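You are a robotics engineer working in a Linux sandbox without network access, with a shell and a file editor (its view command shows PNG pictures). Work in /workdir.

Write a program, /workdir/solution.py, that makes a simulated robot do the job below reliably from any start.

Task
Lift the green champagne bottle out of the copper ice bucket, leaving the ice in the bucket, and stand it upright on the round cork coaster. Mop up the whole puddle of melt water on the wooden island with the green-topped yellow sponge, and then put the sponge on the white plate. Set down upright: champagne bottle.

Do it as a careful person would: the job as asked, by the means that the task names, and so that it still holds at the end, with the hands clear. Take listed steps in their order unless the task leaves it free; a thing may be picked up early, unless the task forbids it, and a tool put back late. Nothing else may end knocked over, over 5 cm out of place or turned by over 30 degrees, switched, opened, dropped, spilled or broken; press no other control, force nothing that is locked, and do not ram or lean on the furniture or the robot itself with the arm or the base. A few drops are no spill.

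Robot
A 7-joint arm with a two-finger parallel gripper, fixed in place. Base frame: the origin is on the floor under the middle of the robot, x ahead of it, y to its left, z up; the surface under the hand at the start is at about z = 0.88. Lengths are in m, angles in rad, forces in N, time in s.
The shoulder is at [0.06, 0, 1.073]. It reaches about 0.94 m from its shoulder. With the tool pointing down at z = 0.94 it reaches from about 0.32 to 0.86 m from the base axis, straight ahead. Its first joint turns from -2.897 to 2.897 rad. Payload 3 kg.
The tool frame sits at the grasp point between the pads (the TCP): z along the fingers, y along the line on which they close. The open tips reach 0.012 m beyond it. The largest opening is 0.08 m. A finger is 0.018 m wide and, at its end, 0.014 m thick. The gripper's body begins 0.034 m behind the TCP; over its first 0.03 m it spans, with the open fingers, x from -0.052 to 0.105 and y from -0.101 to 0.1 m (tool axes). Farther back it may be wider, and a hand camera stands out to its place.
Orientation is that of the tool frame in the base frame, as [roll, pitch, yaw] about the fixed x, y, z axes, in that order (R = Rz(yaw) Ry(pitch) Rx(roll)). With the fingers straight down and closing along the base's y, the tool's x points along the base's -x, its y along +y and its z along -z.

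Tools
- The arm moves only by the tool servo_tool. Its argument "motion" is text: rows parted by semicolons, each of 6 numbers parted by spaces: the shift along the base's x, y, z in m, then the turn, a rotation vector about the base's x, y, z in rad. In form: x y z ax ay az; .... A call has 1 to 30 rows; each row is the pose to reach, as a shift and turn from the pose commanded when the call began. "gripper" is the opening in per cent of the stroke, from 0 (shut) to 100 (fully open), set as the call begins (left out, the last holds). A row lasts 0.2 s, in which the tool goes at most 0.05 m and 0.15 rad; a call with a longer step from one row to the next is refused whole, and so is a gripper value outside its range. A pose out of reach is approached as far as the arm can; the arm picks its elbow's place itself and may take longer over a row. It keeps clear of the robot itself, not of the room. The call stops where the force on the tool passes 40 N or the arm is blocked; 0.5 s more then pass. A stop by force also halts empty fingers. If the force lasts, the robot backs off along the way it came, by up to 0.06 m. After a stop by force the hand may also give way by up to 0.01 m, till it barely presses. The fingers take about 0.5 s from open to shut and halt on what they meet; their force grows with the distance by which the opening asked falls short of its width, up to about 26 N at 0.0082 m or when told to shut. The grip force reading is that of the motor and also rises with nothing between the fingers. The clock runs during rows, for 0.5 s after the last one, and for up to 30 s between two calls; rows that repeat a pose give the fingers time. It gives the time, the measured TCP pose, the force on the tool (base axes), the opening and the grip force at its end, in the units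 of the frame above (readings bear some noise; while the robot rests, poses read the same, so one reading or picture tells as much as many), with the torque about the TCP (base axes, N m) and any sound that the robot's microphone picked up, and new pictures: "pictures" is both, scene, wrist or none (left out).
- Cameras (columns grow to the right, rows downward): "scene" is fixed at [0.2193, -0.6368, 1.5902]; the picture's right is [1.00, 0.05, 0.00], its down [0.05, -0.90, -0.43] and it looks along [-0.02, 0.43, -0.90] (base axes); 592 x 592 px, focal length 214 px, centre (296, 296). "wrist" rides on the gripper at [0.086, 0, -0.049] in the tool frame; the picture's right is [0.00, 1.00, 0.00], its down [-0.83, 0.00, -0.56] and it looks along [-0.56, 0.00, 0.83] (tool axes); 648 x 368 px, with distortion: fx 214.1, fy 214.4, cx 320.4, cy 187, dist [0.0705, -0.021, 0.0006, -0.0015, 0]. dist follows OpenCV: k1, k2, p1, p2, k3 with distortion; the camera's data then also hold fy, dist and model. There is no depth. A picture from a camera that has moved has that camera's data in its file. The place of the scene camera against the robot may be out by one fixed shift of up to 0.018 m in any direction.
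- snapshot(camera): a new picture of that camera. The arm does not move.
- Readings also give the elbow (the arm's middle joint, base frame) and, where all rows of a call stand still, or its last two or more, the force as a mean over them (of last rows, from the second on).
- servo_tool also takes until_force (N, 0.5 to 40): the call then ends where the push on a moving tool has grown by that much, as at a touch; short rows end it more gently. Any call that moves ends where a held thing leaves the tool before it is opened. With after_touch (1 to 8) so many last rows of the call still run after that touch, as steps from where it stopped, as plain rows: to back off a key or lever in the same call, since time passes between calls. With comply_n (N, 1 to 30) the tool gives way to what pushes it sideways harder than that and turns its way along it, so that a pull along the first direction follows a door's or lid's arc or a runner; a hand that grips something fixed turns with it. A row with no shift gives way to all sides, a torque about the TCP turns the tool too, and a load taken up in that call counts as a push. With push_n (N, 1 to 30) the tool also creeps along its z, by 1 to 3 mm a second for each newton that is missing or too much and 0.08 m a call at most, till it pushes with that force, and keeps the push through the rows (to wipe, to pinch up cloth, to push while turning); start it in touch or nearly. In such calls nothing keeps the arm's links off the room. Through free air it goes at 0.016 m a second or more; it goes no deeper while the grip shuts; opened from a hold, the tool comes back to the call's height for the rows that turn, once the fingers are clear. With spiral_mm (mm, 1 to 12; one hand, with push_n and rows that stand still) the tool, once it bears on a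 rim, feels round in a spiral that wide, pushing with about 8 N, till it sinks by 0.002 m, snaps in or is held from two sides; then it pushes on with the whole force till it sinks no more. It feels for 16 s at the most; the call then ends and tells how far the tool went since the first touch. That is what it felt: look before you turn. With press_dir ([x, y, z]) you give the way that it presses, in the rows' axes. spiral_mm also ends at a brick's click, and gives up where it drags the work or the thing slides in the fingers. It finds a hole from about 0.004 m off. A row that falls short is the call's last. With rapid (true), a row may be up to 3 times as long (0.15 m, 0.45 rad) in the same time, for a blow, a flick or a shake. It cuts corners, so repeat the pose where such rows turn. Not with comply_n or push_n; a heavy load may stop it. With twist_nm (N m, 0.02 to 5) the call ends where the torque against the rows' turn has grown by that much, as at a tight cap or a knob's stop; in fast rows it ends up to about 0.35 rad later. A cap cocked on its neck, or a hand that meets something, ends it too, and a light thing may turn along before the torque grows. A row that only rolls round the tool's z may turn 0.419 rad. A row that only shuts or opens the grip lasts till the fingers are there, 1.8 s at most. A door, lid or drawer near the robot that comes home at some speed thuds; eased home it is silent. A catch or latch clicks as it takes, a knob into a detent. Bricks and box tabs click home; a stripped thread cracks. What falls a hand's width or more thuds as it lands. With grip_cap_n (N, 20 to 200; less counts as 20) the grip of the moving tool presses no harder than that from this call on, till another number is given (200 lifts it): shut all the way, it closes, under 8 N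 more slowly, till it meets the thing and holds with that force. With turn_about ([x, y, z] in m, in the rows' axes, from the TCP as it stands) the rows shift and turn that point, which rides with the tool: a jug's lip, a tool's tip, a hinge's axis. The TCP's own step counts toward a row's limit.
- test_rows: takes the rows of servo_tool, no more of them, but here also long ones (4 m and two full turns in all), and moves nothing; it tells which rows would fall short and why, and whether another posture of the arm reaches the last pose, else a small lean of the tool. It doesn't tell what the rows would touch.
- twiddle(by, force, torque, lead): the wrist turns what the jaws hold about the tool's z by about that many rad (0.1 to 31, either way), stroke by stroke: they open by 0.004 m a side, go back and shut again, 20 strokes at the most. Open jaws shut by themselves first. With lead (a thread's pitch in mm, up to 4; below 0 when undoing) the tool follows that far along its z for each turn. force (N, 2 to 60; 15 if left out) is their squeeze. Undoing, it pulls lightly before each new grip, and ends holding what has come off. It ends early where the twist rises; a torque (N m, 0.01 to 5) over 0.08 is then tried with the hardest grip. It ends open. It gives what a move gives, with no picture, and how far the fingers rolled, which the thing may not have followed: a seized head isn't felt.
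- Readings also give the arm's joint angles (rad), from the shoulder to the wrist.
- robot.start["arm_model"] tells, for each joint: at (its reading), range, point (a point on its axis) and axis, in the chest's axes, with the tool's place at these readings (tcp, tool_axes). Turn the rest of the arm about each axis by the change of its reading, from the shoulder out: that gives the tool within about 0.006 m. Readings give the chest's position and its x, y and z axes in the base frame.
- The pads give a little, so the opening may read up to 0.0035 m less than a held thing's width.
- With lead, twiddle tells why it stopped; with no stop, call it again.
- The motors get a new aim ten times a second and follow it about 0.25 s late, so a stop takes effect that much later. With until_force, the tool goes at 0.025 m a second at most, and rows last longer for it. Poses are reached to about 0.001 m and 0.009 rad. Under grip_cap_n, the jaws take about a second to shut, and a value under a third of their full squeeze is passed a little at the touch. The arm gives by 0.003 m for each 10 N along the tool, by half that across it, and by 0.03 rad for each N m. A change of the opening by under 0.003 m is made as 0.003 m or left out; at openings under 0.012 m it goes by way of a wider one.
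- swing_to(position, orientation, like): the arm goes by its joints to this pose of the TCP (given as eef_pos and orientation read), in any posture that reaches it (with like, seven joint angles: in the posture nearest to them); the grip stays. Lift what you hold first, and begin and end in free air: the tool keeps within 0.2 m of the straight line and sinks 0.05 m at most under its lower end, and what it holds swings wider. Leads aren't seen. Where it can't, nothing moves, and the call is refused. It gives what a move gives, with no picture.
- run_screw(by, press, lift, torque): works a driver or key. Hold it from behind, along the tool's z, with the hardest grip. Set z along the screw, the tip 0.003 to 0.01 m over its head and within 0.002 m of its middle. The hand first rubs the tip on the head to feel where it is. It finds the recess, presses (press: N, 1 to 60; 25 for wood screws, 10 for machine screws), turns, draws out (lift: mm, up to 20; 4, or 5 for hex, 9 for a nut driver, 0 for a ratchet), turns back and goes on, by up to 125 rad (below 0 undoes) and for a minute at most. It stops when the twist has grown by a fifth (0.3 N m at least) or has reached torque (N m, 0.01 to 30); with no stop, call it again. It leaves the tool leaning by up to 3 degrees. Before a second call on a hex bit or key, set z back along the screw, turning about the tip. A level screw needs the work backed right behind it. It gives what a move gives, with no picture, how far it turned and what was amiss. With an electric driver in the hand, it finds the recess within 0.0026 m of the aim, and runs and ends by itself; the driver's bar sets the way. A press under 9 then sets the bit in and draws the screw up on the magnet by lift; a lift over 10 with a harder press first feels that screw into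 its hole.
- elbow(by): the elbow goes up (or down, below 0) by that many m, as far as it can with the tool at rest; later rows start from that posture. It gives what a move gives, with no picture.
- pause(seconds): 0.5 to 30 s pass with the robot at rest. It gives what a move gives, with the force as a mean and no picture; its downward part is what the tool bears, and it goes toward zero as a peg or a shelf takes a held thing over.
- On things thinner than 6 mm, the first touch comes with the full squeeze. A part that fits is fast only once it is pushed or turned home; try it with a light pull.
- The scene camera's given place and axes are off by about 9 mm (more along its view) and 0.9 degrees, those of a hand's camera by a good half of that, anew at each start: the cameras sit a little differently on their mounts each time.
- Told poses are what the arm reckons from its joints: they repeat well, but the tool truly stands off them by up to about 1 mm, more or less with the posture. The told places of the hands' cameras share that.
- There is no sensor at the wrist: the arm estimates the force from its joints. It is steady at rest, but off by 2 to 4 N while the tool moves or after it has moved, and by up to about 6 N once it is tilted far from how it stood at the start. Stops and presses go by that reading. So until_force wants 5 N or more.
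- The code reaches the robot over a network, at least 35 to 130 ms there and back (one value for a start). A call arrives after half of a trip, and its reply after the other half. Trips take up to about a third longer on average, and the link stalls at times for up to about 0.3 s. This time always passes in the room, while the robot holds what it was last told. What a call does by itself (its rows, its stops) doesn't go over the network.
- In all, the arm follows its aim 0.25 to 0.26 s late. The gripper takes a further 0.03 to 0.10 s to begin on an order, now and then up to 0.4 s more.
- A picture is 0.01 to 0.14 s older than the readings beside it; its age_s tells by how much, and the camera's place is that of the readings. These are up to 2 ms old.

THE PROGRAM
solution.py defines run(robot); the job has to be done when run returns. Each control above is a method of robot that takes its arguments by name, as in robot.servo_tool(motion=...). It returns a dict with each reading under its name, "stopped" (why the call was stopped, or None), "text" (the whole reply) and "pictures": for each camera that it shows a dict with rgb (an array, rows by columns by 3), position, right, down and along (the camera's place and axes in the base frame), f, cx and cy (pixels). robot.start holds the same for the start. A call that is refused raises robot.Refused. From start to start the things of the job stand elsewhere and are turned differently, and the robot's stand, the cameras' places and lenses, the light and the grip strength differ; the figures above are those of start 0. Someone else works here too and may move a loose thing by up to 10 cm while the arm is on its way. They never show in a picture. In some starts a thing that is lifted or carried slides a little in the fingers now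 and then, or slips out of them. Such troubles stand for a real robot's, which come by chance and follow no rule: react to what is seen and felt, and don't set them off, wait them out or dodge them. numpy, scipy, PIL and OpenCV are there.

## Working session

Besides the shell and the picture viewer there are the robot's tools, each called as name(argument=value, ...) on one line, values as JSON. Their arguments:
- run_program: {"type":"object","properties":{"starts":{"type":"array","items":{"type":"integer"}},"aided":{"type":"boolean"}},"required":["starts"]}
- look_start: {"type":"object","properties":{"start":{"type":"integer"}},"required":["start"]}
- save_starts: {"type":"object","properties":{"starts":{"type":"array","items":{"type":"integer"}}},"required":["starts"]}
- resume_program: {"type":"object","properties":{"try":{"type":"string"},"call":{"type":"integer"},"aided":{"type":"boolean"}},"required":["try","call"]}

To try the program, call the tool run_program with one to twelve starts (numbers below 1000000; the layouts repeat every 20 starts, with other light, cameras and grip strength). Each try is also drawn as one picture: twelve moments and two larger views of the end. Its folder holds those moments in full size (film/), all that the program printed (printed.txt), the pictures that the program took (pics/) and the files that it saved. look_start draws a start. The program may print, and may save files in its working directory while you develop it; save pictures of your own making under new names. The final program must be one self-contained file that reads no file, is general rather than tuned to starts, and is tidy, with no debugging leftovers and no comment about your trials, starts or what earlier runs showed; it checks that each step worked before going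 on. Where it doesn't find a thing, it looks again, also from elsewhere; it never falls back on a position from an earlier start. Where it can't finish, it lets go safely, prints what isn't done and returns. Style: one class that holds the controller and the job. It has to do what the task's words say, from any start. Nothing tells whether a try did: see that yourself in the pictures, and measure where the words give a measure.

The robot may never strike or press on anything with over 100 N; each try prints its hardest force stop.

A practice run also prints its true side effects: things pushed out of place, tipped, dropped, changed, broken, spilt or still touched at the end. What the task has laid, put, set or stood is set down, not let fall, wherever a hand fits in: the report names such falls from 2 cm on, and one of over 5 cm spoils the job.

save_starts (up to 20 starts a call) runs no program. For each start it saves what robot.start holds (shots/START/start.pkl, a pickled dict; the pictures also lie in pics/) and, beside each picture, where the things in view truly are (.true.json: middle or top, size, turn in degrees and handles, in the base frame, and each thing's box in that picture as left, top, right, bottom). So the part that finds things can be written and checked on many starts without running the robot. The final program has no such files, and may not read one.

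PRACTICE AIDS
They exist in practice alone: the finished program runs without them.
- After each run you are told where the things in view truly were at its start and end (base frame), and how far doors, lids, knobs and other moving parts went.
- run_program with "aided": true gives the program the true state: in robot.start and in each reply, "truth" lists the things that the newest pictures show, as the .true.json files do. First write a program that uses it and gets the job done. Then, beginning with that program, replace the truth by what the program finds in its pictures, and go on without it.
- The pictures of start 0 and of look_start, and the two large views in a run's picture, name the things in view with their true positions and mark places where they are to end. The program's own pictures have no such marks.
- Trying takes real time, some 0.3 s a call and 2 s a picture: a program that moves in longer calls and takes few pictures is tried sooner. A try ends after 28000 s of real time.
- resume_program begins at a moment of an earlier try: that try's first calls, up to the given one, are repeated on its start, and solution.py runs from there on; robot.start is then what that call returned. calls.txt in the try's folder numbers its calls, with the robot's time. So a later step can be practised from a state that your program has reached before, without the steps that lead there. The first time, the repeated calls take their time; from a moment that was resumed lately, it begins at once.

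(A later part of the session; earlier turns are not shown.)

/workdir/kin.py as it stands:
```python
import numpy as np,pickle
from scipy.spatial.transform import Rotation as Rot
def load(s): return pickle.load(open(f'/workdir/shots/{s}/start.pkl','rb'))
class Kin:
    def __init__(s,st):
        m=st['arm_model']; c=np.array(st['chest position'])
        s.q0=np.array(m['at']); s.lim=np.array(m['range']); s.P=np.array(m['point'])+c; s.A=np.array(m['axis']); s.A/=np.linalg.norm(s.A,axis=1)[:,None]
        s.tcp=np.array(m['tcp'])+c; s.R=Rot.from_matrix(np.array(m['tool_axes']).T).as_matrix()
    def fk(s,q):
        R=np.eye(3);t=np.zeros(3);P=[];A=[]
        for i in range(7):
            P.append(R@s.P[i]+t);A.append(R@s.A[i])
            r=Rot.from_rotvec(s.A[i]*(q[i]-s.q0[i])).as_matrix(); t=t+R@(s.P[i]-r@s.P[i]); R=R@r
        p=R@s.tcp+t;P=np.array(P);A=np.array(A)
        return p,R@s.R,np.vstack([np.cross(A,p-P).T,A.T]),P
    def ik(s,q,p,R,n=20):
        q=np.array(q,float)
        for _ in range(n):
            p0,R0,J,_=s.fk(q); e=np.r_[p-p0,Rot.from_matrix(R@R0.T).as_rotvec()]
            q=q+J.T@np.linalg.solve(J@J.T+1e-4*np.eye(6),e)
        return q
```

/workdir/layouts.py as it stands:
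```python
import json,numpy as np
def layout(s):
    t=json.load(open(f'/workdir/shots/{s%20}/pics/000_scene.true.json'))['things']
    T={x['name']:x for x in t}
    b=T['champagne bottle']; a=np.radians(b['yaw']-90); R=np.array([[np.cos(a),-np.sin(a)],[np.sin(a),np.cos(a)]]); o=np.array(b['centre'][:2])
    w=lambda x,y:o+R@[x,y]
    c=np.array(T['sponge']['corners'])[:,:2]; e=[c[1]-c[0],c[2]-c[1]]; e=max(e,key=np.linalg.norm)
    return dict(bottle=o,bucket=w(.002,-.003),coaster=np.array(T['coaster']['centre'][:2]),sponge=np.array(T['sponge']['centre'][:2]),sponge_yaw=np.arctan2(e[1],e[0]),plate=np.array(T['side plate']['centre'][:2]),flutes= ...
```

```bash
cd /workdir && cat src/a_head.py src/b_base.py src/c_arm.py src/x_dev.py src/z_tail.py
```

```text
"""Stand the champagne bottle on the coaster, mop up the puddle, put the sponge on the plate."""
from types import SimpleNamespace

import cv2
import numpy as np
from scipy import ndimage, optimize, spatial
from scipy.spatial.transform import Rotation

UP = np.array([0.0, 0.0, 1.0])
SPOKES = np.array([(np.cos(angle), np.sin(angle), 0) for angle in np.arange(24) * np.pi / 12])

# In the order of finding: the tall things come first, since they hide the others.
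LOOSE_THINGS = ("bucket", "bottle", "glasses", "coaster", "plate", "sponge")

# Heights of the surfaces that things stand on, and sizes of the things (m).
TABLE_Z = 0.88
COASTER_Z, PLATE_Z, BUCKET_FLOOR_Z = TABLE_Z + 0.006, TABLE_Z + 0.007, TABLE_Z + 0.09
BOTTLE_HEIGHT, BUCKET_HEIGHT, GLASS_HEIGHT = 0.325, 0.224, 0.285
SPONGE_SIZE = np.array([0.09, 0.06, 0.029])

# The bottle's neck tapers, so the jaws' opening tells how high above its foot they hold it.
NECK_WIDTHS = (0.0242, 0.0268, 0.0285, 0.031, 0.033, 0.035)
NECK_HEIGHTS = (0.264, 0.256, 0.246, 0.235, 0.226, 0.224)
NECK_DEPTH = 0.016  # how far behind the TCP the neck lies when it rests against the palm
LEVEL = 1.575  # tilt of a level hand
LEAN = 0.16  # fingers raised by this much jam the neck between pads and palm
SPONGE_HOLD = 0.024  # height of the TCP above the underside of the held sponge
SPONGE_TILTS = (0.5, 0.6, 0.4, 0.7, 0.25, -0.3, 0.85, -0.5)
OPEN, SPONGE_SQUEEZE = 0.08, 0.038

ROOMY, SCANT = 0.016, 0.002  # room that a plan should leave, and room that it must leave
ELBOW_STRAIGHT = 0.47

# Places to look from: bearing from the island's middle, reach, turn and tilt of the hand.
STANDS = ((0.55, 0.5, 3.1, 0.25), (0, 0.47, 3.1, 0.1), (-0.5, 0.5, 3.3, 0.2),
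          (-0.6, 0.5, 1.5, 0.8), (-0.05, 0.56, 1.35, 0.08), (0.05, 0.55, 1.3, 0.65))

# Balls that cover the arm when it points straight up: joint, x, y, z from the shoulder, radius.
ARM_BALLS = np.array([
    (1, 0, .07, 0, .06), (1, 0, .02, .08, .06), (1, 0, 0, .13, .06), (1, 0, 0, .18, .06),
    (2, 0, 0, .22, .06), (2, .015, .012, .25, .061), (2, .04, .03, .28, .062), (2, .06, .045, .3, .063),
    (2, .0825, .06, .316, .065), (2, .0825, .02, .316, .062),
    (3, .0825, -.02, .316, .062), (3, .0825, -.06, .316, .065), (3, .06, -.045, .338, .063),
    (3, .04, -.03, .36, .062), (3, .015, -.012, .385, .061), (3, 0, 0, .415, .06),
    (4, 0, 0, .45, .06), (4, 0, 0, .48, .06), (4, 0, .02, .51, .056), (4, 0, .04, .54, .052),
    (4, 0, .06, .57, .046), (4, 0, .08, .6, .042), (4, 0, .09, .645, .045),
    (4, 0, .08, .70, .06), (4, 0, .03, .70, .058),
    (5, 0, -.01, .70, .056), (5, -.045, 0, .69, .052), (5, -.088, 0, .66, .052), (5, -.088, 0, .70, .052),
    (5, -.088, 0, .74, .052), (6, -.088, 0, .775, .052)])
# Balls that cover the hand and its camera, in the tool frame: x, y, z, radius.
HAND_BALLS = np.array(
    [(0, y, z, r) for y in (-.078, -.04, 0, .04, .078) for z, r in ((-.058, .031), (-.1, .037))]
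    + [(-.03, y, -.085, .026) for y in (-.06, .06)]
    + [(.094, 0, -.06, .034), (.06, 0, -.09, .026)]
    + [(0, y, z, r) for y in (-.048, .048) for z, r in ((-.02, .017), (.002, .013))])
# Balls that cover the robot's own camera mast, in the base frame: x, y, z, radius.
MAST_BALLS = np.array([(-.18, .17, z, .045) for z in np.arange(1.1, 1.5, .06)]
                      + [(-.16, y, 1.56, .062) for y in (.09, .15, .21)])


class ChampagneJob:
    """Finds the things on the island, plans the arm's way round them and does the job."""

    def __init__(self, robot):
        self.robot = robot
        self.random = np.random.default_rng(0)
        self.load_arm(robot.start)
        self.note(robot.start)
        self.island = self.bucket = self.bottle = self.coaster = None
        self.plate = self.sponge = self.puddle = None
        self.glasses = []
        self.mount = np.zeros(6)  # shift and turn of the hand's camera from its told place
        self.unladen = 0.0  # reading of the upward force just before the bottle is gripped
        self.tilt = None  # tilt of the fingers against the sponge, while it is held

    # ------------------------------------------------------------------ geometry

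    @staticmethod
    def unit(vectors):
        return vectors / (np.linalg.norm(vectors, axis=-1, keepdims=True) + 1e-12)

    @staticmethod
    def aim(heading, tilt, roll=0):
        """Tool axes for fingers tilted from straight down towards a heading, the camera ahead."""
        angles = np.stack(np.broadcast_arrays(tilt, np.pi + roll, heading), -1)
        return Rotation.from_euler("yxz", angles).as_matrix()

    @staticmethod
    def turn_between(rot_from, rot_to):
        return Rotation.from_matrix(rot_to @ np.swapaxes(rot_from, -1, -2)).as_rotvec()

    def bearing(self, point):
        return np.arctan2(point[1] - self.shoulder[1], point[0] - self.shoulder[0])

    def heading(self):
        return np.arctan2(self.rot[1, 2], self.rot[0, 2])

    # ------------------------------------------------------------------ arm model

    def load_arm(self, start):
        """Restate the arm's model for all joints at zero, where the covering balls are known."""
        model, chest = start["arm_model"], np.array(start["chest position"])
        self.limits = np.array(model["range"])
        self.limits[3, 0] = ELBOW_STRAIGHT
        self.pivots = np.array(model["point"]) + chest
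        self.axes = self.unit(np.array(model["axis"]))
        self.tcp0 = np.array(model["tcp"]) + chest
        self.rot0 = Rotation.from_matrix(np.array(model["tool_axes"]).T).as_matrix()
        zero = self.forward(-np.array(model["at"]))
        self.pivots, self.axes = zero.pivots[0], zero.axes[0]
        self.tcp0, self.rot0 = zero.pos[0], zero.rot[0]
        self.shoulder = self.pivots[0]
        self.ball_joint = np.r_[ARM_BALLS[:, 0], [6] * len(HAND_BALLS)].astype(int)
        self.ball_at = np.vstack([ARM_BALLS[:, 1:4] + self.shoulder,
                                  HAND_BALLS[:, :3] @ self.rot0.T + self.tcp0])
        self.ball_radius = np.r_[ARM_BALLS[:, 4], HAND_BALLS[:, 3]]

    def forward(self, joints):
        """Tool poses, joint axes and link motions for a batch of postures."""
        joints = np.atleast_2d(joints)
        turn, shift = np.tile(np.eye(3), (len(joints), 1, 1)), np.zeros((len(joints), 3))
        pivots, axes, turns, shifts = [], [], [], []
        for pivot, axis, angle in zip(self.pivots, self.axes, joints.T[:, :, None, None]):
            pivots.append(turn @ pivot + shift)
            axes.append(turn @ axis)
            cross = np.array([[0, -axis[2], axis[1]], [axis[2], 0, -axis[0]], [-axis[1], axis[0], 0]])
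            turn = turn @ (np.eye(3) + np.sin(angle) * cross + (1 - np.cos(angle)) * (cross @ cross))
            shift = pivots[-1] - turn @ pivot
            turns.append(turn)
            shifts.append(shift)
        return SimpleNamespace(pos=turn @ self.tcp0 + shift, rot=turn @ self.rot0,
                               pivots=np.stack(pivots, 1), axes=np.stack(axes, 1),
                               turns=np.stack(turns, 1), shifts=np.stack(shifts, 1))

    def balls(self, arm):
        return (np.einsum("nbij,bj->nbi", arm.turns[:, self.ball_joint], self.ball_at)
                + arm.shifts[:, self.ball_joint])

    def solve(self, joints, pos, rot, rounds=3):
        """Damped least squares from a batch of postures; also tells which ones arrived."""
        joints = np.array(joints, float)
        for done in range(rounds + 1):
            arm = self.forward(joints)
            error = np.hstack([pos - arm.pos, 0.3 * self.turn_between(arm.rot, rot)])
            if done == rounds:
                return joints, np.linalg.norm(error, axis=1) < 0.002
            jac = np.dstack([np.cross(arm.axes, arm.pos[:, None] - arm.pivots), 0.3 * arm.axes])
            gram = jac.transpose(0, 2, 1) @ jac + 1e-4 * np.eye(6)
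            step = (jac @ np.linalg.solve(gram, error[..., None]))[..., 0]
            step /= np.maximum(1, np.abs(step).max(1, keepdims=True) / 0.4)
            joints = np.clip(joints + step, *self.limits.T)

    @staticmethod
    def gap(centres, radii, posts):
        """Least distance from balls (..., n, 3) to upright cylinders (x, y, radius, top)."""
        least = np.full(centres.shape[:-2], 1.0)
        for x, y, radius, top in posts:
            side = np.hypot(centres[..., 0] - x, centres[..., 1] - y) - radius
            over = centres[..., 2] - top
            away = np.where((side > 0) & (over > 0), np.hypot(side, over), np.maximum(side, over))
            least = np.minimum(least, (away - radii).min(-1))
        return least

    def leeway(self, joints, posts, arm=None):
        """Room (m) that postures leave to the posts, the island, the robot and the joint stops."""
        centres, radii = self.balls(arm or self.forward(joints)), self.ball_radius
        outer, inner, links = self.ball_joint >= 5, self.ball_joint <= 2, len(ARM_BALLS)

        def between(first, first_radii, second, second_radii):
            square = ((first ** 2).sum(-1)[..., None] + (second ** 2).sum(-1)[..., None, :]
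                      - 2 * first @ np.swapaxes(second, -1, -2))
            return (np.sqrt(np.abs(square)) - first_radii[:, None] - second_radii).min((-1, -2))

        trunk = (*self.shoulder[:2], 0.12, self.shoulder[2] + 0.05)
        stops = np.minimum(joints - self.limits[:, 0], self.limits[:, 1] - joints).min(-1)
        return np.min([
            self.gap(centres, radii, posts),
            (centres[:, :links, 2] - radii[:links]).min(1) - TABLE_Z,
            self.gap(centres[:, outer], radii[outer], [trunk]),
            between(centres[:, outer], radii[outer], centres[:, inner], radii[inner]),
            between(centres, radii, MAST_BALLS[:, :3], MAST_BALLS[:, 3]),
            np.atleast_1d(0.01 + 0.15 * stops)], 0)

    # ------------------------------------------------------------------ planning

    def follow(self, joints, path, posts):
        """Trace straight tool moves from a batch of postures and give their least leeway."""
        joints = np.array(joints, ndmin=2)
        arm = self.forward(joints)
        pos, rot, least = arm.pos, arm.rot, self.leeway(joints, posts, arm)
        for goal_pos, goal_rot in path:
            shift, turn = goal_pos - pos, self.turn_between(rot, goal_rot)
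            count = int(max(np.linalg.norm(shift, axis=1).max() / 0.04,
                            np.linalg.norm(turn, axis=1).max() / 0.2)) + 1
            for _ in range(count):
                pos, rot = pos + shift / count, Rotation.from_rotvec(turn / count).as_matrix() @ rot
                alive = least > -1
                if alive.any():
                    joints[alive], arrived = self.solve(joints[alive], pos[alive], rot[alive], 2)
                    room = np.where(arrived, self.leeway(joints[alive], posts), -1)
                    least[alive] = np.minimum(least[alive], room)
        return least

    def plan(self, path_of, ranges, posts, price=lambda *choice: 0):
        """Pick the free choices of a tool path, and the posture to enter it in, for most leeway.

        path_of(*choice) lists the poses (position, axes) that are joined by straight moves, and
        price(*choice) is what speaks against a choice. A tight path is searched for more often.
        """
        plans = [self.evolve(path_of, ranges, posts, price)]
        while len(plans) < 3 and plans[-1].room < ROOMY:
            plans.append(self.evolve(path_of, ranges, posts, price))
        return max(plans, key=lambda plan: plan.room)

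    def evolve(self, path_of, ranges, posts, price):
        """One random search. An elbow that is swung far out is held less exactly and needs more room."""
        low, high = np.array(ranges, float).T
        choices = self.random.uniform(low, high, (700, len(low)))
        swivel = self.random.normal(0, 0.6, len(choices))
        joints = self.random.uniform(*self.limits.T, (len(choices), 7))
        joints[:, 0] = self.bearing(path_of(*choices.T)[0][0].T) + swivel
        joints[:, 1] = self.random.uniform(-0.6, 0.9, len(choices))
        joints[:, 2], joints[:, 3] = -swivel, 1.8
        joints[:60] = self.joints
        best = SimpleNamespace(room=-1)
        for spread, rounds in ((1, 22), (1, 8), (0.6, 8), (0.4, 6), (0.2, 6), (0, 6)):
            joints, valid = self.solve(joints, *path_of(*choices.T)[0], rounds)
            valid &= np.abs(joints[:, 2]) < 1.9
            if not valid.any():
                break
            joints, choices = joints[valid], choices[valid]
            room = self.follow(joints, path_of(*choices.T)[1:], posts) - 0.006 * np.abs(joints[:, 2])
            cost = (0.08 * np.exp(-np.maximum(room, -0.1) / 0.02) + price(*choices.T)
                    + 0.0012 * np.abs(joints - self.joints).sum(1))
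            order = np.argsort(cost)[:25]
            top = order[0]
            best = SimpleNamespace(room=room[top], joints=joints[top], choice=choices[top],
                                   path=path_of(*choices[top]))
            order = np.resize(order, 130)
            change = spread * (np.arange(len(order)) >= 5)[:, None]
            joints = joints[order] + change * self.random.normal(0, 0.25, (len(order), 7))
            step = np.minimum(0.25 * (high - low), 0.3) * self.random.normal(0, 1, choices[order].shape)
            choices = np.clip(choices[order] + change * step, low, high)
        return best

    def route(self, goal, posts):
        """Postures to pass on a clear way to a goal posture, or None. A load is kept low."""
        ends = np.array([self.joints, goal])
        count, parts = 90, np.linspace(0, 1, 14)[1:, None]

        def rate(vias):
            nodes = np.concatenate([np.tile(ends[0], (len(vias), 1, 1)), vias,
                                    np.tile(ends[1], (len(vias), 1, 1))], 1)
            legs = np.diff(nodes, axis=1)
            joints = (nodes[:, :-1, None] + legs[:, :, None] * parts).reshape(-1, 7)
            arm = self.forward(joints)
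            room = self.travel_room(joints, posts, arm).reshape(len(vias), -1)
            wanted = (at_ends + 0.05 * np.abs(joints[:, None] - ends).max(2)).min(1)
            lack = (np.minimum(wanted, 0.04).reshape(room.shape) - room).max(1)
            tool = arm.pos.reshape(len(vias), -1, 3)
            cost = (0.3 * np.linalg.norm(legs, axis=2).sum(1)
                    + np.linalg.norm(np.diff(tool, axis=1), axis=2).sum(1)
                    + 40 * np.maximum(0.06 - room, 0).mean(1) + 200 * np.maximum(lack, 0)
                    + 600 * np.maximum(least - room.min(1), 0)
                    + (8 * tool[..., 2].mean(1) if self.tilt is not None else 0))
            best = cost.argmin()
            return vias[best], lack[best] if room[best].min() > least - 0.002 else 1

        at_ends = self.travel_room(ends, posts, self.forward(ends)) - 0.002
        least = min(*at_ends, 0.02)
        direct = ends[0] + np.array([[[1 / 3], [2 / 3]]]) * (ends[1] - ends[0])
        if rate(direct)[1] <= 0:
            return [goal]
        for attempt in range(5):
            share = np.sort(self.random.uniform(-0.25, 1.25, (4 * count, 2)).clip(0, 1)).reshape(-1, 1)
            vias = ends[0] + share * (ends[1] - ends[0])
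            vias += self.random.normal(0, 0.15 * attempt, vias.shape)
            arm = self.forward(vias)
            lift = self.random.normal(0, 0.05, arm.pos.shape)
            lift[:, 2] += np.repeat(self.random.uniform(-0.05, 0.35, 4 * count), 2)
            best, lack = rate(self.solve(vias, arm.pos + lift, arm.rot, 5)[0].reshape(-1, 2, 7))
            for spread in (0.2, 0.15, 0.1, 0.1, 0.06, 0.04):
                noise = self.random.normal(0, spread, (count, 2, 7))
                noise *= self.random.random((count, 2, 7)) < 0.4
                noise[0] = 0
                best, lack = rate(np.clip(best + noise, *self.limits.T))
            if lack <= 0.005 * (attempt + 1):
                return [*best, goal]
        return None

    def travel_room(self, joints, posts, arm):
        """Leeway under way, where the hand and the sponge also pass over the flat things."""
        hand = self.balls(arm)[:, len(ARM_BALLS):, 2] - HAND_BALLS[:, 3]
        room = np.minimum(self.leeway(joints, posts, arm), hand.min(1) - TABLE_Z - 0.03)
        if self.tilt is not None:
            sag = np.abs(arm.rot[:, 2] @ self.aim(0, self.tilt).T) @ [0.045, 0.03, SPONGE_HOLD]
            room = np.min([room, self.gap(arm.pos[:, None], 0.055, posts),
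                           arm.pos[:, 2] - sag - TABLE_Z - 0.015], 0)
        return room

    # ------------------------------------------------------------------ moving

    def note(self, reply):
        """Take over the readings of a reply."""
        self.reply = reply
        self.pos = np.array(reply["eef_pos"])
        self.rot = Rotation.from_euler("xyz", reply["orientation"]).as_matrix()
        self.joints = np.array(reply["joint angles"])
        self.force = np.array(reply["ft_force"])
        self.width, self.squeeze = reply["gripper_width"], reply["grasp_force"]
        self.stopped = reply["stopped"]
        if reply.get("heard"):
            print("Heard:", reply["heard"])
        self.trace(reply)  # DEV

    def send(self, rows, **options):
        motion = "; ".join(" ".join(f"{value:.5f}" for value in row) for row in rows)
        self.note(self.robot.servo_tool(motion=motion, **options))
        return not self.stopped

    def glide(self, pos, rot=None, speed=0.15, **options):
        """Move the tool along a straight line, easing in and out. True unless it was stopped."""
        rot = self.rot if rot is None else rot
        while True:
            move = np.r_[pos - self.pos, self.turn_between(self.rot, rot)]
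            seconds = max(np.linalg.norm(move[:3]) / speed, np.linalg.norm(move[3:]) / 0.45)
            count = int(seconds / 0.2) + 2
            time = np.linspace(0, 1, min(count, 29) + 1)[1:]
            share = np.r_[time * time * (3 - 2 * time), 1] * min(1, 29 / count)
            before = self.joints
            if not self.send(share[:, None] * move, **options):
                return False
            if count <= 29 or np.abs(self.joints - before).max() < 0.02:
                return True

    def grip(self, opening, **options):
        """Set the jaws' opening (m) and give them time to get there."""
        self.send(np.zeros((5, 6)), gripper=float(np.clip(opening / OPEN, 0, 1) * 100), **options)

    def swing(self, goal):
        """Go to a posture by the joints, round the tall things. True once it is there."""
        for stride in (0.7, 0.45, 1.0, 0.3):
            way = self.route(goal, self.posts())
            if way is None:
                return False
            try:
                for node in way:
                    hops = int(np.abs((node - self.joints) * [1, 1, 1, 1, .7, .7, .3]).max() / stride) + 1
                    for joints in np.linspace(self.joints, node, hops + 1)[1:]:
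                        arm = self.forward(joints)
                        self.note(self.robot.swing_to(
                            position=arm.pos[0].tolist(), like=joints.tolist(),
                            orientation=Rotation.from_matrix(arm.rot[0]).as_euler("xyz").tolist()))
                        if self.stopped:
                            return False
                return True
            except self.robot.Refused:
                self.log("REFUSED", np.round(joints, 2))  # DEV
                continue
        return False

    def enter(self, plan):
        """Swing to the first pose of a plan, provided that the plan leaves room."""
        self.log("enter", round(plan.room, 3), np.round(getattr(plan, "choice", 0), 3), np.round(getattr(plan, "joints", 0), 2))  # DEV
        return plan.room > SCANT and self.swing(plan.joints)

    # DEV-BEGIN
    def log(self, *words):
        print(*words, file=open("trace.txt", "a"))

    def trace(self, reply):
        import pickle, sys, time
        self.calls = getattr(self, "calls", -1) + 1
        names = [sys._getframe(k).f_code.co_name for k in (2, 3, 4)]
        room = f"{self.leeway(self.joints[None], self.posts(bool(self.rot[2, 2] < -0.1)))[0]:.3f}" if hasattr(self, "glasses") else ""
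        self.log(f"  [{self.calls}] t={reply.get('time_s')} cpu={time.process_time():.0f} {'<'.join(n for n in names if n != 'send')} p={reply['eef_pos']} F={reply['ft_force']} w={self.width} g={reply['grasp_force']} q={np.round(self.joints, 2).tolist()} room={room}".replace(", ", " "),
                 reply["stopped"] or "", {k: v for k, v in reply.items() if k not in self.robot.start and not k.startswith(("joints allow", "mean"))} or "")
        if reply.get("pictures"):
            pickle.dump(dict(reply, held="sponge" if getattr(self, "tilt", None) is not None else None, mount=getattr(self, "mount", None), why=names), open(f"r{self.calls:03d}.pkl", "wb"))
            for thing in reply.get("truth", []):
                key = thing["name"], thing["centre"], thing.get("tilt")
                if key not in self.__dict__.setdefault("told", []) and key[0] != "foil hood":
                    self.told.append(key)
                    self.log("      truth", *key)
    # DEV-END


def run(robot):
    ChampagneJob(robot).run()
```

```bash
cd /workdir && cat src/d_see.py src/e_find.py; cat mkres.py ed.py tr.sh short.sh pm.py
```

```text
    # ------------------------------------------------------------------ pictures

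    def look(self, camera="wrist"):
        """Take a picture once the arm is at rest."""
        self.send(np.zeros((1, 6)), pictures=camera)
        return self.view(camera)

    def view(self, camera):
        """A picture of the newest reply, with its colours restated to be free of brightness."""
        picture = self.reply["pictures"][camera]
        log = np.log(self.blur(picture["rgb"], 0.7) + 6)
        view = SimpleNamespace(
            on_hand=camera == "wrist", origin=np.array(picture["position"]),
            axes=np.array([picture[name] for name in ("right", "down", "along")]),
            focal=np.array([picture["f"], picture.get("fy", picture["f"])]),
            centre=np.array([picture["cx"], picture["cy"]]), lens=picture.get("dist", np.zeros(5)),
            light=log[..., 0], red=log[..., 0] - log[..., 1], yellow=log[..., 1] - log[..., 2],
            clear=np.ones(log.shape[:2], np.float32))
        view.rgb = np.float32(picture["rgb"])  # DEV
        if view.on_hand:
            half = self.width / 2
            finger = np.array([(x, y, z) for x in (-0.02, 0.018) for y, z in (
                (half - 0.008, 0.018), (half + 0.022, 0.018), (half - 0.008, -0.04), (half + 0.04, -0.04))])
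            solids = [finger, finger * [1, -1, 1]]
            if self.tilt is not None:
                box = [(x, y, z) for x in (-0.05, 0.05) for y in (-0.035, 0.035) for z in (-0.03, 0.012)]
                solids.append(box @ self.aim(0, self.tilt))
            view = self.without(view, [self.pos + solid @ self.rot.T for solid in solids])
            view.clear[-25:] = 0
        view.green = (view.red < -0.09) & (view.yellow > 0.12)
        view.wood = ((view.red > 0.08) & (view.red < 0.65) & (view.yellow > 0.12)
                     & (view.yellow > 0.9 * view.red) & (view.light > 4.2) & (view.clear > 0))
        return view

    def without(self, view, solids):
        """The view with some convex solids, given by points on them, blanked out."""
        view = SimpleNamespace(**{**vars(view), "clear": view.clear.copy()})
        for points in solids:
            points = points[(points - view.origin) @ view.axes[2] > 0.02]
            if len(points):
                cv2.fillConvexPoly(view.clear, cv2.convexHull(np.int32(self.project(view, points))), 0)
        return view

    def unhidden(self, views, through_glass=False):
        """The views without what the tall things hide."""
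        cones = [(self.bucket, (0.092, 0), (0.118, BUCKET_HEIGHT + 0.004)),
                 (self.bottle, (0.045, 0), (0.045, 0.15)), (self.bottle, (0.04, 0.15), (0.02, BOTTLE_HEIGHT))]
        if not through_glass:
            cones += [(glass, (0.027, 0.1), (0.038, GLASS_HEIGHT)) for glass in self.glasses]
        solids = [np.vstack([foot + radius * SPOKES + height * UP for radius, height in np.linspace(low, high, 8)])
                  for foot, low, high in cones if foot is not None]
        return [self.without(view, solids) for view in views]

    def camera(self, view):
        """Where a picture was taken from, put right by what is known of the camera's mount."""
        if not view.on_hand:
            return view.origin, view.axes
        return (view.origin + self.mount[:3] @ view.axes,
                Rotation.from_rotvec(self.mount[3:]).as_matrix() @ view.axes)

    def project(self, view, points):
        origin, axes = self.camera(view)
        x, y, depth = np.moveaxis(((points - origin) @ axes.T).astype(np.float32), -1, 0)
        x, y = x / np.maximum(depth, 1e-3), y / np.maximum(depth, 1e-3)
        k1, k2, p1, p2 = np.float32(view.lens[:4])
        square = np.minimum(x * x + y * y, 3)
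        scale = 1 + square * (k1 + square * k2) + 2 * np.clip(p1 * y + p2 * x, -0.01, 0.01)
        return (np.stack([x * scale + p2 * square, y * scale + p1 * square], -1)
                * np.float32(view.focal) + np.float32(view.centre))

    def sample(self, view, points, *layers):
        """Values of picture layers at a 2-D array of places; zero outside the picture."""
        image = np.asarray(layers[0] if len(layers) == 1 else np.dstack(layers), np.float32)
        return cv2.remap(image, self.project(view, points), None, cv2.INTER_LINEAR)

    @staticmethod
    def grid(centre, reach, step, z=TABLE_Z):
        """Places on a level square round a centre, as rows along x by columns along y."""
        offsets = step * np.arange(-round(reach / step), round(reach / step) + 1)
        return np.stack(np.broadcast_arrays(centre[0] + offsets[:, None], centre[1] + offsets, z), -1)

    @staticmethod
    def blur(image, sigma, weight=None):
        if weight is None:
            return cv2.GaussianBlur(np.float32(image), (0, 0), sigma)
        return (cv2.GaussianBlur(np.float32(image * weight), (0, 0), sigma)
                / (cv2.GaussianBlur(np.float32(weight), (0, 0), sigma) + 1e-6))

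    @staticmethod
    def patches(mask, least):
        """Masks of the connected patches of at least so many cells, without thin spurs."""
        labels, count = ndimage.label(cv2.morphologyEx(np.uint8(mask), cv2.MORPH_OPEN, np.ones((3, 3))))
        sizes = np.bincount(labels.ravel())
        return [labels == label for label in range(1, count + 1) if sizes[label] >= least]

    def calibrate(self, views):
        """Find how the hand's camera sits on its mount: the wood's grain has to match in all views."""
        places = self.area(None, 0.005)
        for sigma in (6, 3, 1.5, 0.8):
            grains, seen = [], []
            for view in views:
                wood = ndimage.binary_erosion(view.wood, iterations=4)
                grain = self.blur(view.light, sigma, wood) - self.blur(view.light, 3 * sigma, wood)
                grains.append(grain / np.sqrt(self.blur(grain ** 2, 6 * sigma, wood) + 1e-5))
                seen.append(self.sample(view, places, wood) > 0.99)

            def mismatch(mount):
                self.mount = mount
                maps = [self.sample(view, places, grain) for view, grain in zip(views, grains)]
                return np.concatenate([mount / 0.005] + [(maps[a] - maps[b])[seen[a] & seen[b]]
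                                                         for a in range(len(views)) for b in range(a)])

            def slopes(mount):
                return np.array([mismatch(mount + step) - mismatch(mount - step)
                                 for step in 0.001 * np.eye(6)]).T / 0.002

            fit = optimize.least_squares(mismatch, self.mount, slopes, loss="cauchy", x_scale=0.005, max_nfev=15)
            self.mount = fit.x
            self.log("mount", sigma, (self.mount * 1000).round(1), len(fit.fun), np.abs(fit.fun).mean().round(3))  # DEV

    # ------------------------------------------------------------------ finding things

    def on_island(self, places, margin=0.0):
        sides = self.island[[1, 3]] - self.island[0]
        offsets = np.abs((places[..., :2] - self.island.mean(0)) @ self.unit(sides).T)
        return np.all(offsets < np.linalg.norm(sides, axis=1) / 2 - margin, -1)

    def area(self, near, step, z=TABLE_Z):
        """Places to search: those about a point, or else the whole island."""
        return self.grid(self.island.mean(0), 0.66, step, z) if near is None else self.grid(near, 0.18, step, z)

    def match(self, views, places, rings, evidence, spokes, solid):
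        """Mean vote for a round thing at each place.

        evidence() votes on the colours that each spoke meets on the rings (radius, height); NaN
        abstains. Of a solid thing only the side towards the camera votes.
        """
        total, count = 0, 0.15 * len(views) * len(spokes)
        for view in views:
            layers = np.dstack([view.light, view.red, view.yellow, view.clear])
            for spoke in spokes:
                values = np.array([self.sample(view, places + radius * spoke + height * UP, layers)
                                   for radius, height in rings])
                seen = values[..., 3].min(0) > 0.99
                if solid:
                    seen &= (view.origin - places) @ spoke > 0.03
                colours = [SimpleNamespace(light=light, red=red, yellow=yellow, white=light - red - yellow)
                           for light, red, yellow, _ in np.moveaxis(values, -1, 1)]
                vote = np.where(seen, np.clip(evidence(*colours), -0.3, 1), np.nan)
                total, count = total + np.nan_to_num(vote), count + np.isfinite(vote)
        return total / count

    def locate(self, views, places, rings, evidence, solid=False):
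        """The best few (score, point) for a round thing: picked among the places, then refined."""
        coarse = self.match(views, places, rings, evidence, SPOKES[::2], solid)
        coarse[~self.on_island(places)] = -1
        step, found = places[1, 0, 0] - places[0, 0, 0], []
        for _ in range(5):
            peak = places[np.unravel_index(coarse.argmax(), coarse.shape)]
            coarse[np.linalg.norm(places - peak, axis=2) < 0.05] = -1
            close = self.grid(peak, 3 * step, step / 5, peak[2])
            score = self.match(views, close, rings, evidence, SPOKES, solid)
            weight = np.maximum(score - 0.85 * score.max(), 0) + 1e-12
            found.append((score.max(), np.average(close.reshape(-1, 3), 0, weight.ravel())))
        self.scores = sorted([round(float(score), 2) for score, _ in found])[::-1]  # DEV
        self.log("   scores", evidence.__name__, self.scores[:3])  # DEV
        return found

    @staticmethod
    def best(found, least):
        score, point = max(found, key=lambda entry: entry[0], default=(least, None))
        return point if score > least else None

    def find_island(self, views):
        """Corners of the solid stretch of wood that the pictures agree on best."""
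        places = self.grid(self.shoulder, 1.4, 0.01)
        votes = sum(self.sample(view, places, view.wood) > 0.5 for view in views)
        solid = ndimage.binary_opening(votes > len(views) // 5, iterations=6)
        labels, count = ndimage.label(ndimage.binary_dilation(solid, iterations=8))
        if not count:
            return None
        label = 1 + np.argmax(ndimage.sum(votes ** 4, labels, np.arange(count) + 1))
        return cv2.boxPoints(cv2.minAreaRect(np.float32(places[solid & (labels == label)][:, :2])))

    def find_bucket(self, views):
        def bright_rim(inside, rim, outside):
            return (2 * rim.white - inside.white - outside.white) / 0.5

        rings = [(radius, BUCKET_HEIGHT) for radius in (0.103, 0.11, 0.118)]
        return self.best(self.locate(views, self.area(None, 0.005), rings, bright_rim), 0.33)

    def find_bottle(self, views, near=None):
        """The bottle's foot, from the dark blue collar between its gold foil and its green glass."""
        def dark_collar(foil, collar, glass):
            return np.min([(foil.light - collar.light) / 0.7, (foil.yellow - collar.yellow) / 0.4,
                           (glass.yellow - collar.yellow + 0.04) / 0.2, (collar.red - glass.red + 0.03) / 0.15], 0)

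        def beside_bucket(point):
            return self.bucket is None or np.linalg.norm(point - self.bucket) > 0.135

        rings = [(0.0235, 0.197), (0.0295, 0.181), (0.04, 0.16)]
        if near is not None:
            return self.best(self.locate(views, self.grid(near, 0.1, 0.003, near[2]), rings, dark_collar, True), 0.35)
        found = self.locate(views, self.area(None, 0.004, COASTER_Z), rings, dark_collar, True)
        found = [(score, point) for score, point in found if beside_bucket(point)]
        if self.bucket is not None:
            found += self.locate(views, self.grid(self.bucket, 0.1, 0.003, BUCKET_FLOOR_Z), rings, dark_collar, True)
        return self.best(found, 0.15)

    def find_glasses(self, views):
        """Feet of the tall glasses, of which little shows but a thin dark rim. None is forgotten."""
        def dark_rim(inside, rim, outside):
            return (np.minimum(inside.light, outside.light) - rim.light - 0.01) / 0.04

        rings = [(radius, GLASS_HEIGHT) for radius in (0.0224, 0.0264, 0.0304)]
        found = self.locate(self.unhidden(views, through_glass=True), self.area(None, 0.003), rings, dark_rim)
        least = max(0.22, *(0.42 * score for score, _ in found))
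        glasses = [point for score, point in found if score > least]
        if len(glasses) < len(self.glasses):
            glasses += [old for old in self.glasses if all(np.linalg.norm(old - new) > 0.03 for new in glasses)]
        return glasses or None

    def cork_discs(self, views, near=None):
        """Likely places of the coaster. Cork is paler than wood, except where the wood glares."""
        def cork_edge(inside, outside):
            cork = np.min([(inside.yellow - 0.2) / 0.08, (0.55 - inside.yellow) / 0.08, (inside.red - 0.1) / 0.05], 0)
            vote = np.minimum((inside.white - outside.white - 0.05) / 0.15, cork)
            return np.where((outside.yellow < 0.43) & (cork > 0) & (vote < 0.5), np.nan, vote)

        places = self.area(near, 0.005, COASTER_Z)
        return self.locate(self.unhidden(views), places, [(0.045, 0), (0.056, 0)], cork_edge)

    def find_coaster(self, views):
        return self.best(self.cork_discs(views), 0.5)

    def find_plate(self, views, near=None):
        def white_edge(inside, outside):
            vote = np.minimum((inside.white - outside.white - 0.08) / 0.25, (0.2 - abs(inside.yellow)) / 0.1)
            return np.where(np.minimum(inside.red, outside.red) < -0.15, np.nan, vote)

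        places = self.area(near, 0.006, PLATE_Z)
        return self.best(self.locate(self.unhidden(views), places, [(0.095, 0.013), (0.105, 0.013)], white_edge), 0.45)

    def find_sponge(self, views, near=None):
        """Middle of the sponge's underside and the heading of its length, from its green top.

        Its height is the one at which the views agree best, unless a point near it is given.
        """
        views, found = self.unhidden(views), []
        for base in np.arange(TABLE_Z, TABLE_Z + 0.03, 0.007) if near is None else near[2:3]:
            places = self.area(near, 0.0015, base + SPONGE_SIZE[2])
            votes = sum(self.sample(view, places, view.green * view.clear, view.clear) for view in views)
            share = votes[..., 0] / np.maximum(votes[..., 1], 1) * self.on_island(places)
            for patch in self.patches(share > 0.55, 1000):
                corners = cv2.boxPoints(cv2.minAreaRect(np.float32(places[patch][:, :2])))
                short, long = sorted(corners[[1, 3]] - corners[0], key=np.linalg.norm)
                self.log("   sponge", base, np.linalg.norm([long, short], axis=1).round(4), corners.mean(0).round(3))  # DEV
                if np.abs(np.linalg.norm([long, short], axis=1) - SPONGE_SIZE[:2]).max() < 0.018:
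                    about = share[ndimage.maximum_filter(patch, 21)]
                    found.append((np.average(about, weights=about) - 1.5 * (base - TABLE_Z),
                                  np.r_[corners.mean(0), base, np.arctan2(long[1], long[0])]))
        return self.best(found, 0.6)

    def find_puddle(self, views):
        """Points of the patch that greys the wood in all views and, unlike glare, has a sharp edge."""
        places = self.area(None, 0.003)
        samples = np.array([self.sample(view, places, view.yellow, view.clear * ~view.green)
                            for view in self.unhidden(views)])
        seen = samples[..., 1] > 0.99
        bare = (seen.sum(0) > 1) & self.on_island(places, 0.04)
        for thing, radius in [(self.coaster, 0.056), (self.plate, 0.115), (self.sponge, 0.04),
                              *((glass, 0.045) for glass in self.glasses)]:
            if thing is not None:
                bare &= np.linalg.norm(places[..., :2] - thing[:2], axis=2) > radius
        if not bare.any():
            return None
        tint = self.blur((samples[..., 0] * seen).max(0), 0.7)
        tint /= np.median(tint[bare])
        bare &= ndimage.minimum_filter(tint, 7) > 0.25
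        inner = ndimage.minimum_filter(seen, (1, 3, 3))
        slopes = (np.gradient(samples[..., 0], axis=(1, 2)) * inner).sum(1) / (inner.sum(0) + 0.5)
        slope, found = ndimage.maximum_filter(np.hypot(*(self.blur(part, 1.2) for part in slopes)), 3), []
        for level in np.arange(0.6, 0.9, 0.05):
            for patch in self.patches(bare & (tint < level), 150):
                edge = slope[patch & ~ndimage.binary_erosion(patch)]
                found.append((np.percentile(edge, 15) * min(1, patch.sum() / 400), places[patch][:, :2]))
        self.puddles = found  # DEV
        return self.best(found, 0.012)

    def find_drops(self, views):
        """Points where sharp grey specks are left in and about the puddle; None if it is not in view."""
        places = self.grid(self.puddle.mean(0), np.ptp(self.puddle, axis=0).max(), 0.001)
        distance = spatial.KDTree(self.puddle).query(places[..., :2])[0]
        strength, looks = np.full(distance.shape, np.inf), 0
        for view in self.unhidden(views):
            foam = view.green | (view.yellow - 1.9 * view.red > np.median(view.yellow - 1.9 * view.red) + 0.2)
            foam = ndimage.maximum_filter(ndimage.binary_opening(foam, iterations=3), 21)
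            yellow, clear = np.moveaxis(self.sample(view, places, view.yellow, view.clear * ~foam), 2, 0)
            seen = clear > 0.99
            dip = (self.blur(yellow, 3, seen) - self.blur(yellow, 1.2, seen)) * seen
            strength[seen] = np.minimum(strength, ndimage.maximum_filter(dip, 3))[seen]
            looks += seen
        if np.isinf(strength[distance < 0.003]).mean() > 0.05:
            return None
        wet = (looks > 0) & (strength > np.where(looks > 1, 0.026, 0.042)) & (distance < 0.015)
        self.log("   drops", wet.sum(), strength[np.isfinite(strength) & (distance < 0.015)].max().round(3))  # DEV
        return places[wet & (wet.sum() > 20)][:, :2]
# mkres.py rundir placed 'code'  -> solution.py that restores the state and runs code
import sys,os
from env import *
d='/workdir/runs/'+sys.argv[1]; j,V,L=data(d); known(j,L,int(sys.argv[2]))
W=surveys(V)[0][:6]; b=j.bottle; known(j,L); j.puddle=j.find_puddle(W); j.bottle=b
st={n:getattr(j,n) for n in LOOSE_THINGS+('puddle','island','mount')}
r0=pickle.load(open(d+'/r000.pkl','rb')); r0['pictures']={}
os.system('./build.sh'); s=open('solution.py').read().split('def run(robot):')[0]
s+=f'''def run(robot):
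    import pickle
    r0,st=pickle.loads({pickle.dumps((r0,st))!r})
    self=ChampagneJob(SimpleNamespace(start=r0)); self.robot=robot; vars(self).update(st); self.note(robot.start)
'''+''.join('    '+l+'\n' for l in sys.argv[3].split('\n'))
open('solution.py','w').write(s)
class Ed:
    def __init__(s,n): s.p=f'/workdir/src/{n}.py'; s.s=open(s.p).read()
    def rep(s,a,b):
        assert s.s.count(a)==1,(s.s.count(a),a); s.s=s.s.replace(a,b); open(s.p,'w').write(s.s)
    def between(s,a,b,new):
        i=s.s.index(a); k=s.s.index(b,i); s.s=s.s[:i]+new+s.s[k:]; open(s.p,'w').write(s.s)
#!/bin/bash
grep -vE "ice cube|wire|cork |cutter|handle|towel" $1/trace.txt | sed 's/cpu=//; s/<enter//; s/move_bottle/mb/; s/take_sponge/ts/' | cut -c1-${2:-175}
#!/bin/bash
sed 's/ q=\[[^]]*\]//; s/{.stop.*//; s/t=[0-9.]* cpu=[0-9]* //; s/the force on the tool//; s/; the commanded.*//' $1/trace.txt | grep -v "truth" | cut -c1-${2:-170}
# pm.py rundir cam cols scale idx...
import sys,pickle,numpy as np,cv2
d,cam,cols,sc=sys.argv[1],sys.argv[2],int(sys.argv[3]),float(sys.argv[4])
ims=[]
for n in sys.argv[5:]:
    im=pickle.load(open(f'{d}/r{int(n):03d}.pkl','rb'))['pictures'][cam]['rgb'][:,:,::-1].copy()
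    im=cv2.resize(im,None,fx=sc,fy=sc,interpolation=cv2.INTER_AREA if sc<1 else cv2.INTER_CUBIC); cv2.putText(im,n,(4,16),0,.5,(0,0,255),2); ims.append(im)
while len(ims)%cols: ims.append(ims[0]*0)
cv2.imwrite('pics/a.png',np.vstack([np.hstack(ims[i:i+cols]) for i in range(0,len(ims),cols)]))
```

```bash
cd /workdir && ./short.sh runs/027_start313 200 | grep -nE "rooms|share|enter|found|take_sponge" | tail -70; ls runs/027_start313 | head -80; cat env.py
```

```text
242:share 0.43094134 81.0
243:  [103] glide<take_sponge p=[0.3382 0.7707 0.9646] F=[2.5 -3.5 -1.5] w=0.0799 g=0.1 room=0.021  
244:enter 0.062 [ 0.005 -0.004 -0.023 -0.014] [ 1.39  0.27  0.47  0.84 -0.1   2.3   0.12]
245:  [104] swing<enter<look_from p=[0.084 0.7187 1.1815] F=[0.2 -0.8 -1.6] w=0.0799 g=0.1 room=0.069  
246:  [105] swing<enter<look_from p=[-0.0162 0.4896 1.3868] F=[0.8 0.1 -1.7] w=0.0799 g=0.1 room=0.065  
248:enter 0.107 [ 0.002 -0.004  0.     0.046] [ 1.34  0.01 -0.16  1.12  0.    2.11 -0.01]
249:  [107] swing<enter<look_from p=[0.239 0.4314 1.4102] F=[3.2 -1.7 -0.7] w=0.0799 g=0.1 room=0.107  
251:enter 0.084 [-0.019 -0.002 -0.015 -0.016] [ 0.72  0.15 -0.01  0.96 -0.03  2.22 -0.12]
252:  [109] swing<enter<look_from p=[0.4286 0.3141 1.3945] F=[1.1 0.5 -0.2] w=0.0799 g=0.1 room=0.085  
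254:enter 0.087 [-0.002 -0.003  0.004  0.015] [ 0.58 -0.04 -0.33  1.38  0.81  1.93  1.55]
255:  [111] swing<enter<look_from p=[0.4753 0.2712 1.4139] F=[0.6 -2.2 -0.4] w=0.0799 g=0.0 room=0.090  
257:enter 0.065 [-0.006 -0.001 -0.013  0.004] [ 1.65  0.31 -0.81  0.87  0.34  2.04  1.68]
258:  [113] swing<enter<look_from p=[0.4233 0.3922 1.391] F=[2.2 -2.3 -0.7] w=0.0799 g=0.1 room=0.081  
259:  [114] swing<enter<look_from p=[0.2917 0.5055 1.397] F=[0.7 -1.8 -3.1] w=0.0799 g=0.0 room=0.067  
261:enter 0.075 [0.    0.001 0.001 0.165] [ 1.03  0.14 -0.07  1.11  0.7   1.92  1.64]
262:  [116] swing<enter<look_from p=[0.243 0.5196 1.4108] F=[1.8 -2.1 -1.3] w=0.0799 g=0.1 room=0.075  
265:found bucket [0.593, 0.422, 0.88]
268:found bottle [0.313, 0.447, 0.886]
270:found glasses [[0.022, 0.552, 0.88], [0.085, 0.451, 0.88]]
272:found coaster None
274:found plate [0.145, 0.908, 0.887]
280:found sponge [0.339, 0.77, 0.88, -1.46]
281:rooms 0.5 [0.019 0.006 0.015]
282:rooms 0.6 [0.021 0.008 0.014]
283:rooms 0.4 [0.022 0.005 0.015]
284:rooms 0.7 [0.022 0.007 0.014]
285:rooms 0.25 [ 0.02  -0.004  0.014]
286:rooms -0.3 [0.02  0.003 0.014]
287:rooms 0.85 [0.023 0.004 0.015]
288:rooms -0.5 [0.021 0.016 0.016]
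289:enter 0.021 [-0.124  0.002  0.017] [ 1.38  0.8  -0.24  1.32  0.62  0.66 -0.86]
290:  [118] swing<enter<take_sponge p=[0.2634 0.6378 1.2684] F=[1.0 -1.0 -1.0] w=0.0799 g=0.1 room=0.080  
291:  [119] swing<enter<take_sponge p=[0.266 0.6921 1.2184] F=[0.9 -2.6 -0.7] w=0.0799 g=0.0 room=0.105  
292:  [120] swing<enter<take_sponge p=[0.3386 0.7701 0.9645] F=[1.2 -1.9 0.3] w=0.0799 g=0.0 room=0.024  
293:  [121] look<take_sponge p=[0.3389 0.7702 0.9643] F=[1.5 -1.8 0.0] w=0.0799 g=0.1 room=0.023  
294:share 1.0 81.0
295:  [122] glide<take_sponge p=[0.3388 0.7703 0.9039] F=[1.1 -1.0 1.6] w=0.0799 g=0.0 room=0.017  
296:  [123] look<take_sponge p=[0.3387 0.7704 0.9039] F=[1.1 -1.1 1.7] w=0.0799 g=0.0 room=0.017  
297:share 0.791956 81.0
298:  [124] glide<take_sponge p=[0.3389 0.7705 0.9636] F=[0.5 0.0 -3.6] w=0.0799 g=0.2 room=0.019  
299:rooms 0.5 [0.021 0.015]
300:rooms 0.6 [0.02  0.018]
301:rooms 0.4 [0.022 0.012]
302:rooms 0.7 [0.022 0.016]
303:rooms 0.25 [0.021 0.011]
304:rooms -0.3 [0.02  0.014]
305:rooms 0.85 [0.023 0.017]
306:rooms -0.5 [0.021 0.015]
307:enter 0.02 [ 0.146  0.108 -0.034] [ 1.39  0.79 -0.27  1.35  0.84  0.63  1.99]
308:  [125] swing<enter<take_sponge p=[0.2695 0.7474 1.0717] F=[1.7 -1.5 -2.4] w=0.0799 g=0.1 room=0.067  
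309:  [126] swing<enter<take_sponge p=[0.268 0.7434 1.0719] F=[-0.2 -2.9 0.3] w=0.0799 g=0.0 room=0.074  
310:  [127] swing<enter<take_sponge p=[0.3391 0.7708 0.9641] F=[-1.8 -1.7 -1.1] w=0.0799 g=0.0 room=0.025  
311:  [128] look<take_sponge p=[0.339 0.7708 0.9642] F=[-1.8 -1.7 -1.2] w=0.0799 g=0.0 room=0.025  
312:share 1.0 81.0
313:  [129] glide<take_sponge p=[0.3381 0.7698 0.9039] F=[1.9 -1.3 1.5] w=0.0799 g=0.1 room=0.016  
314:  [130] look<take_sponge p=[0.3381 0.7698 0.9041] F=[2.0 -1.3 1.5] w=0.0799 g=0.0 room=0.016  
315:share 1.0 63.0
316:  [131] grip<take_sponge p=[0.3384 0.77 0.9044] F=[1.5 -1.8 3.1] w=0.0396 g=7.0 room=0.018  
317:  [132] glide<take_sponge p=[0.3395 0.7701 0.9637] F=[1.4 -1.5 -0.7] w=0.0392 g=6.9 room=0.023  
319:share 1.0 63.0
320:enter 0.015 [ 1.893  0.063  0.026 -0.021  0.014] [ 1.09  1.19  0.71  0.86 -0.4   0.65 -3.57]
321:  [134] swing<enter<put_sponge_away p=[0.2201 0.6924 1.0275] F=[2.5 0.9 -3.4] w=0.0392 g=7.0 room=0.076  
322:  [135] swing<enter<put_sponge_away p=[0.1454 0.8182 1.0679] F=[1.4 -1.2 -1.6] w=0.0392 g=7.3 room=0.057  
323:  [136] swing<enter<put_sponge_away p=[0.1696 0.8884 1.1796] F=[0.0 -1.8 -1.7] w=0.0392 g=6.5 room=0.037  
324:  [137] swing<enter<put_sponge_away p=[0.1577 0.8849 0.9663] F=[1.4 -1.2 -0.2] w=0.0392 g=6.9 room=0.022  
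326:share 1.0 63.0
336:enter 0.063 [1.642 0.305 0.273] [ 1.24  0.76  0.33  1.04 -0.2   1.08 -3.26]
337:  [144] swing<enter<peek p=[0.2092 0.7777 1.2412] F=[0.0 -1.1 -2.1] w=0.0799 g=0.1 room=0.078  
338:  [145] swing<enter<peek p=[0.1629 0.7775 1.2075] F=[2.9 -1.6 0.4] w=0.0799 g=0.1 room=0.071  
339:  [146] swing<enter<peek p=[0.1549 0.805 1.0848] F=[3.7 0.4 -1.4] w=0.0799 g=0.0 room=0.065  
calls.txt
film
film.png
pics
printed.txt
r000.pkl
r004.pkl
r006.pkl
r008.pkl
r010.pkl
r013.pkl
r015.pkl
r020.pkl
r021.pkl
r029.pkl
r039.pkl
r041.pkl
r043.pkl
r045.pkl
r048.pkl
r050.pkl
r053.pkl
r055.pkl
r059.pkl
r061.pkl
r065.pkl
r067.pkl
r069.pkl
r071.pkl
r074.pkl
r076.pkl
r079.pkl
r081.pkl
r085.pkl
r087.pkl
r089.pkl
r091.pkl
r095.pkl
r097.pkl
r100.pkl
r102.pkl
r106.pkl
r108.pkl
r110.pkl
r112.pkl
r115.pkl
r117.pkl
r121.pkl
r123.pkl
r128.pkl
r130.pkl
r133.pkl
r138.pkl
r140.pkl
r147.pkl
solution.py
trace.txt
import time,sys,pickle,glob,os
from kin import load
from layouts import layout
exec(''.join(open(f'/workdir/src/{n}.py').read() for n in ['a_head','b_base','c_arm','d_see','e_find','f_job'] if os.path.exists(f'/workdir/src/{n}.py'))+'    def trace(self,r): pass\n    def log(self,*a): VERB and print(*a)\n')
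VERB=False
np.set_printoptions(precision=3,suppress=True,linewidth=190)
def data(d):
    """job, list of views (with .why,.truth,.n), layout"""
    fs=sorted(glob.glob(d+'/r*.pkl')); r0=pickle.load(open(fs[0],'rb')); j=ChampagneJob(SimpleNamespace(start=r0)); s=int(d.split('start')[-1]); L=layout(s)
    j.ahead=j.bearing(L['w'](.25,.28)); V=[]
    for f in fs:
        r=pickle.load(open(f,'rb')); j.note(r)
        for c in r['pictures']:
            j.tilt=0.5 if r.get('held')=='sponge' else None; v=j.view(c); v.why=r['why']+['survey']*('look_from' in r['why']); v.truth={t['name']:t for t in r.get('truth',[])}; v.n=int(f[-7:-4]); v.held=r.get('held'); v.cam=c; v.reply=r; V.append(v)
    if r.get('mount') is not None: j.mount=r['mount']
    if os.path.exists(d+'/mount.npy'): j.mount=np.load(d+'/mount.npy')
    j.tilt=None; j.island=j.find_island(surveys(V)[0][:6])
    return j,V,L
def surveys(V):
    import itertools
    return [list(g) for k,g in itertools.groupby([v for v in V if v.on_hand],lambda v:'survey' in v.why) if k]
def dirs(*pats): return sorted(sum((glob.glob(f'/workdir/runs/{p}*') for p in pats),[]))
def save(ims,cols,name='a',sc=1):
    ims=[np.clip(i,0,255).astype(np.uint8) for i in ims]; ims=[np.dstack([i]*3) if i.ndim==2 else i[...,::-1] for i in ims]
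    H=max(i.shape[0] for i in ims);W=max(i.shape[1] for i in ims); ims=[np.pad(i,((0,H-i.shape[0]),(0,W-i.shape[1]),(0,0))) for i in ims]
    while len(ims)%cols: ims.append(ims[0]*0)
    cv2.imwrite(f'/workdir/pics/{name}.png',cv2.resize(np.vstack([np.hstack(ims[i:i+cols]) for i in range(0,len(ims),cols)]),None,fx=sc,fy=sc,interpolation=cv2.INTER_AREA if sc<1 else cv2.INTER_NEAREST))
def known(j,L,placed=False):
    j.bucket=np.r_[L['bucket'],.88]; j.bottle=np.r_[L['coaster'],.886] if placed else np.r_[L['bottle'],.97]; j.coaster=np.r_[L['coaster'],.886]; j.plate=np.r_[L['plate'],.887]
    j.glasses=[np.r_[f,.88] for f in L['flutes']]; j.sponge=np.r_[L['sponge'],.88,L['sponge_yaw']]
```

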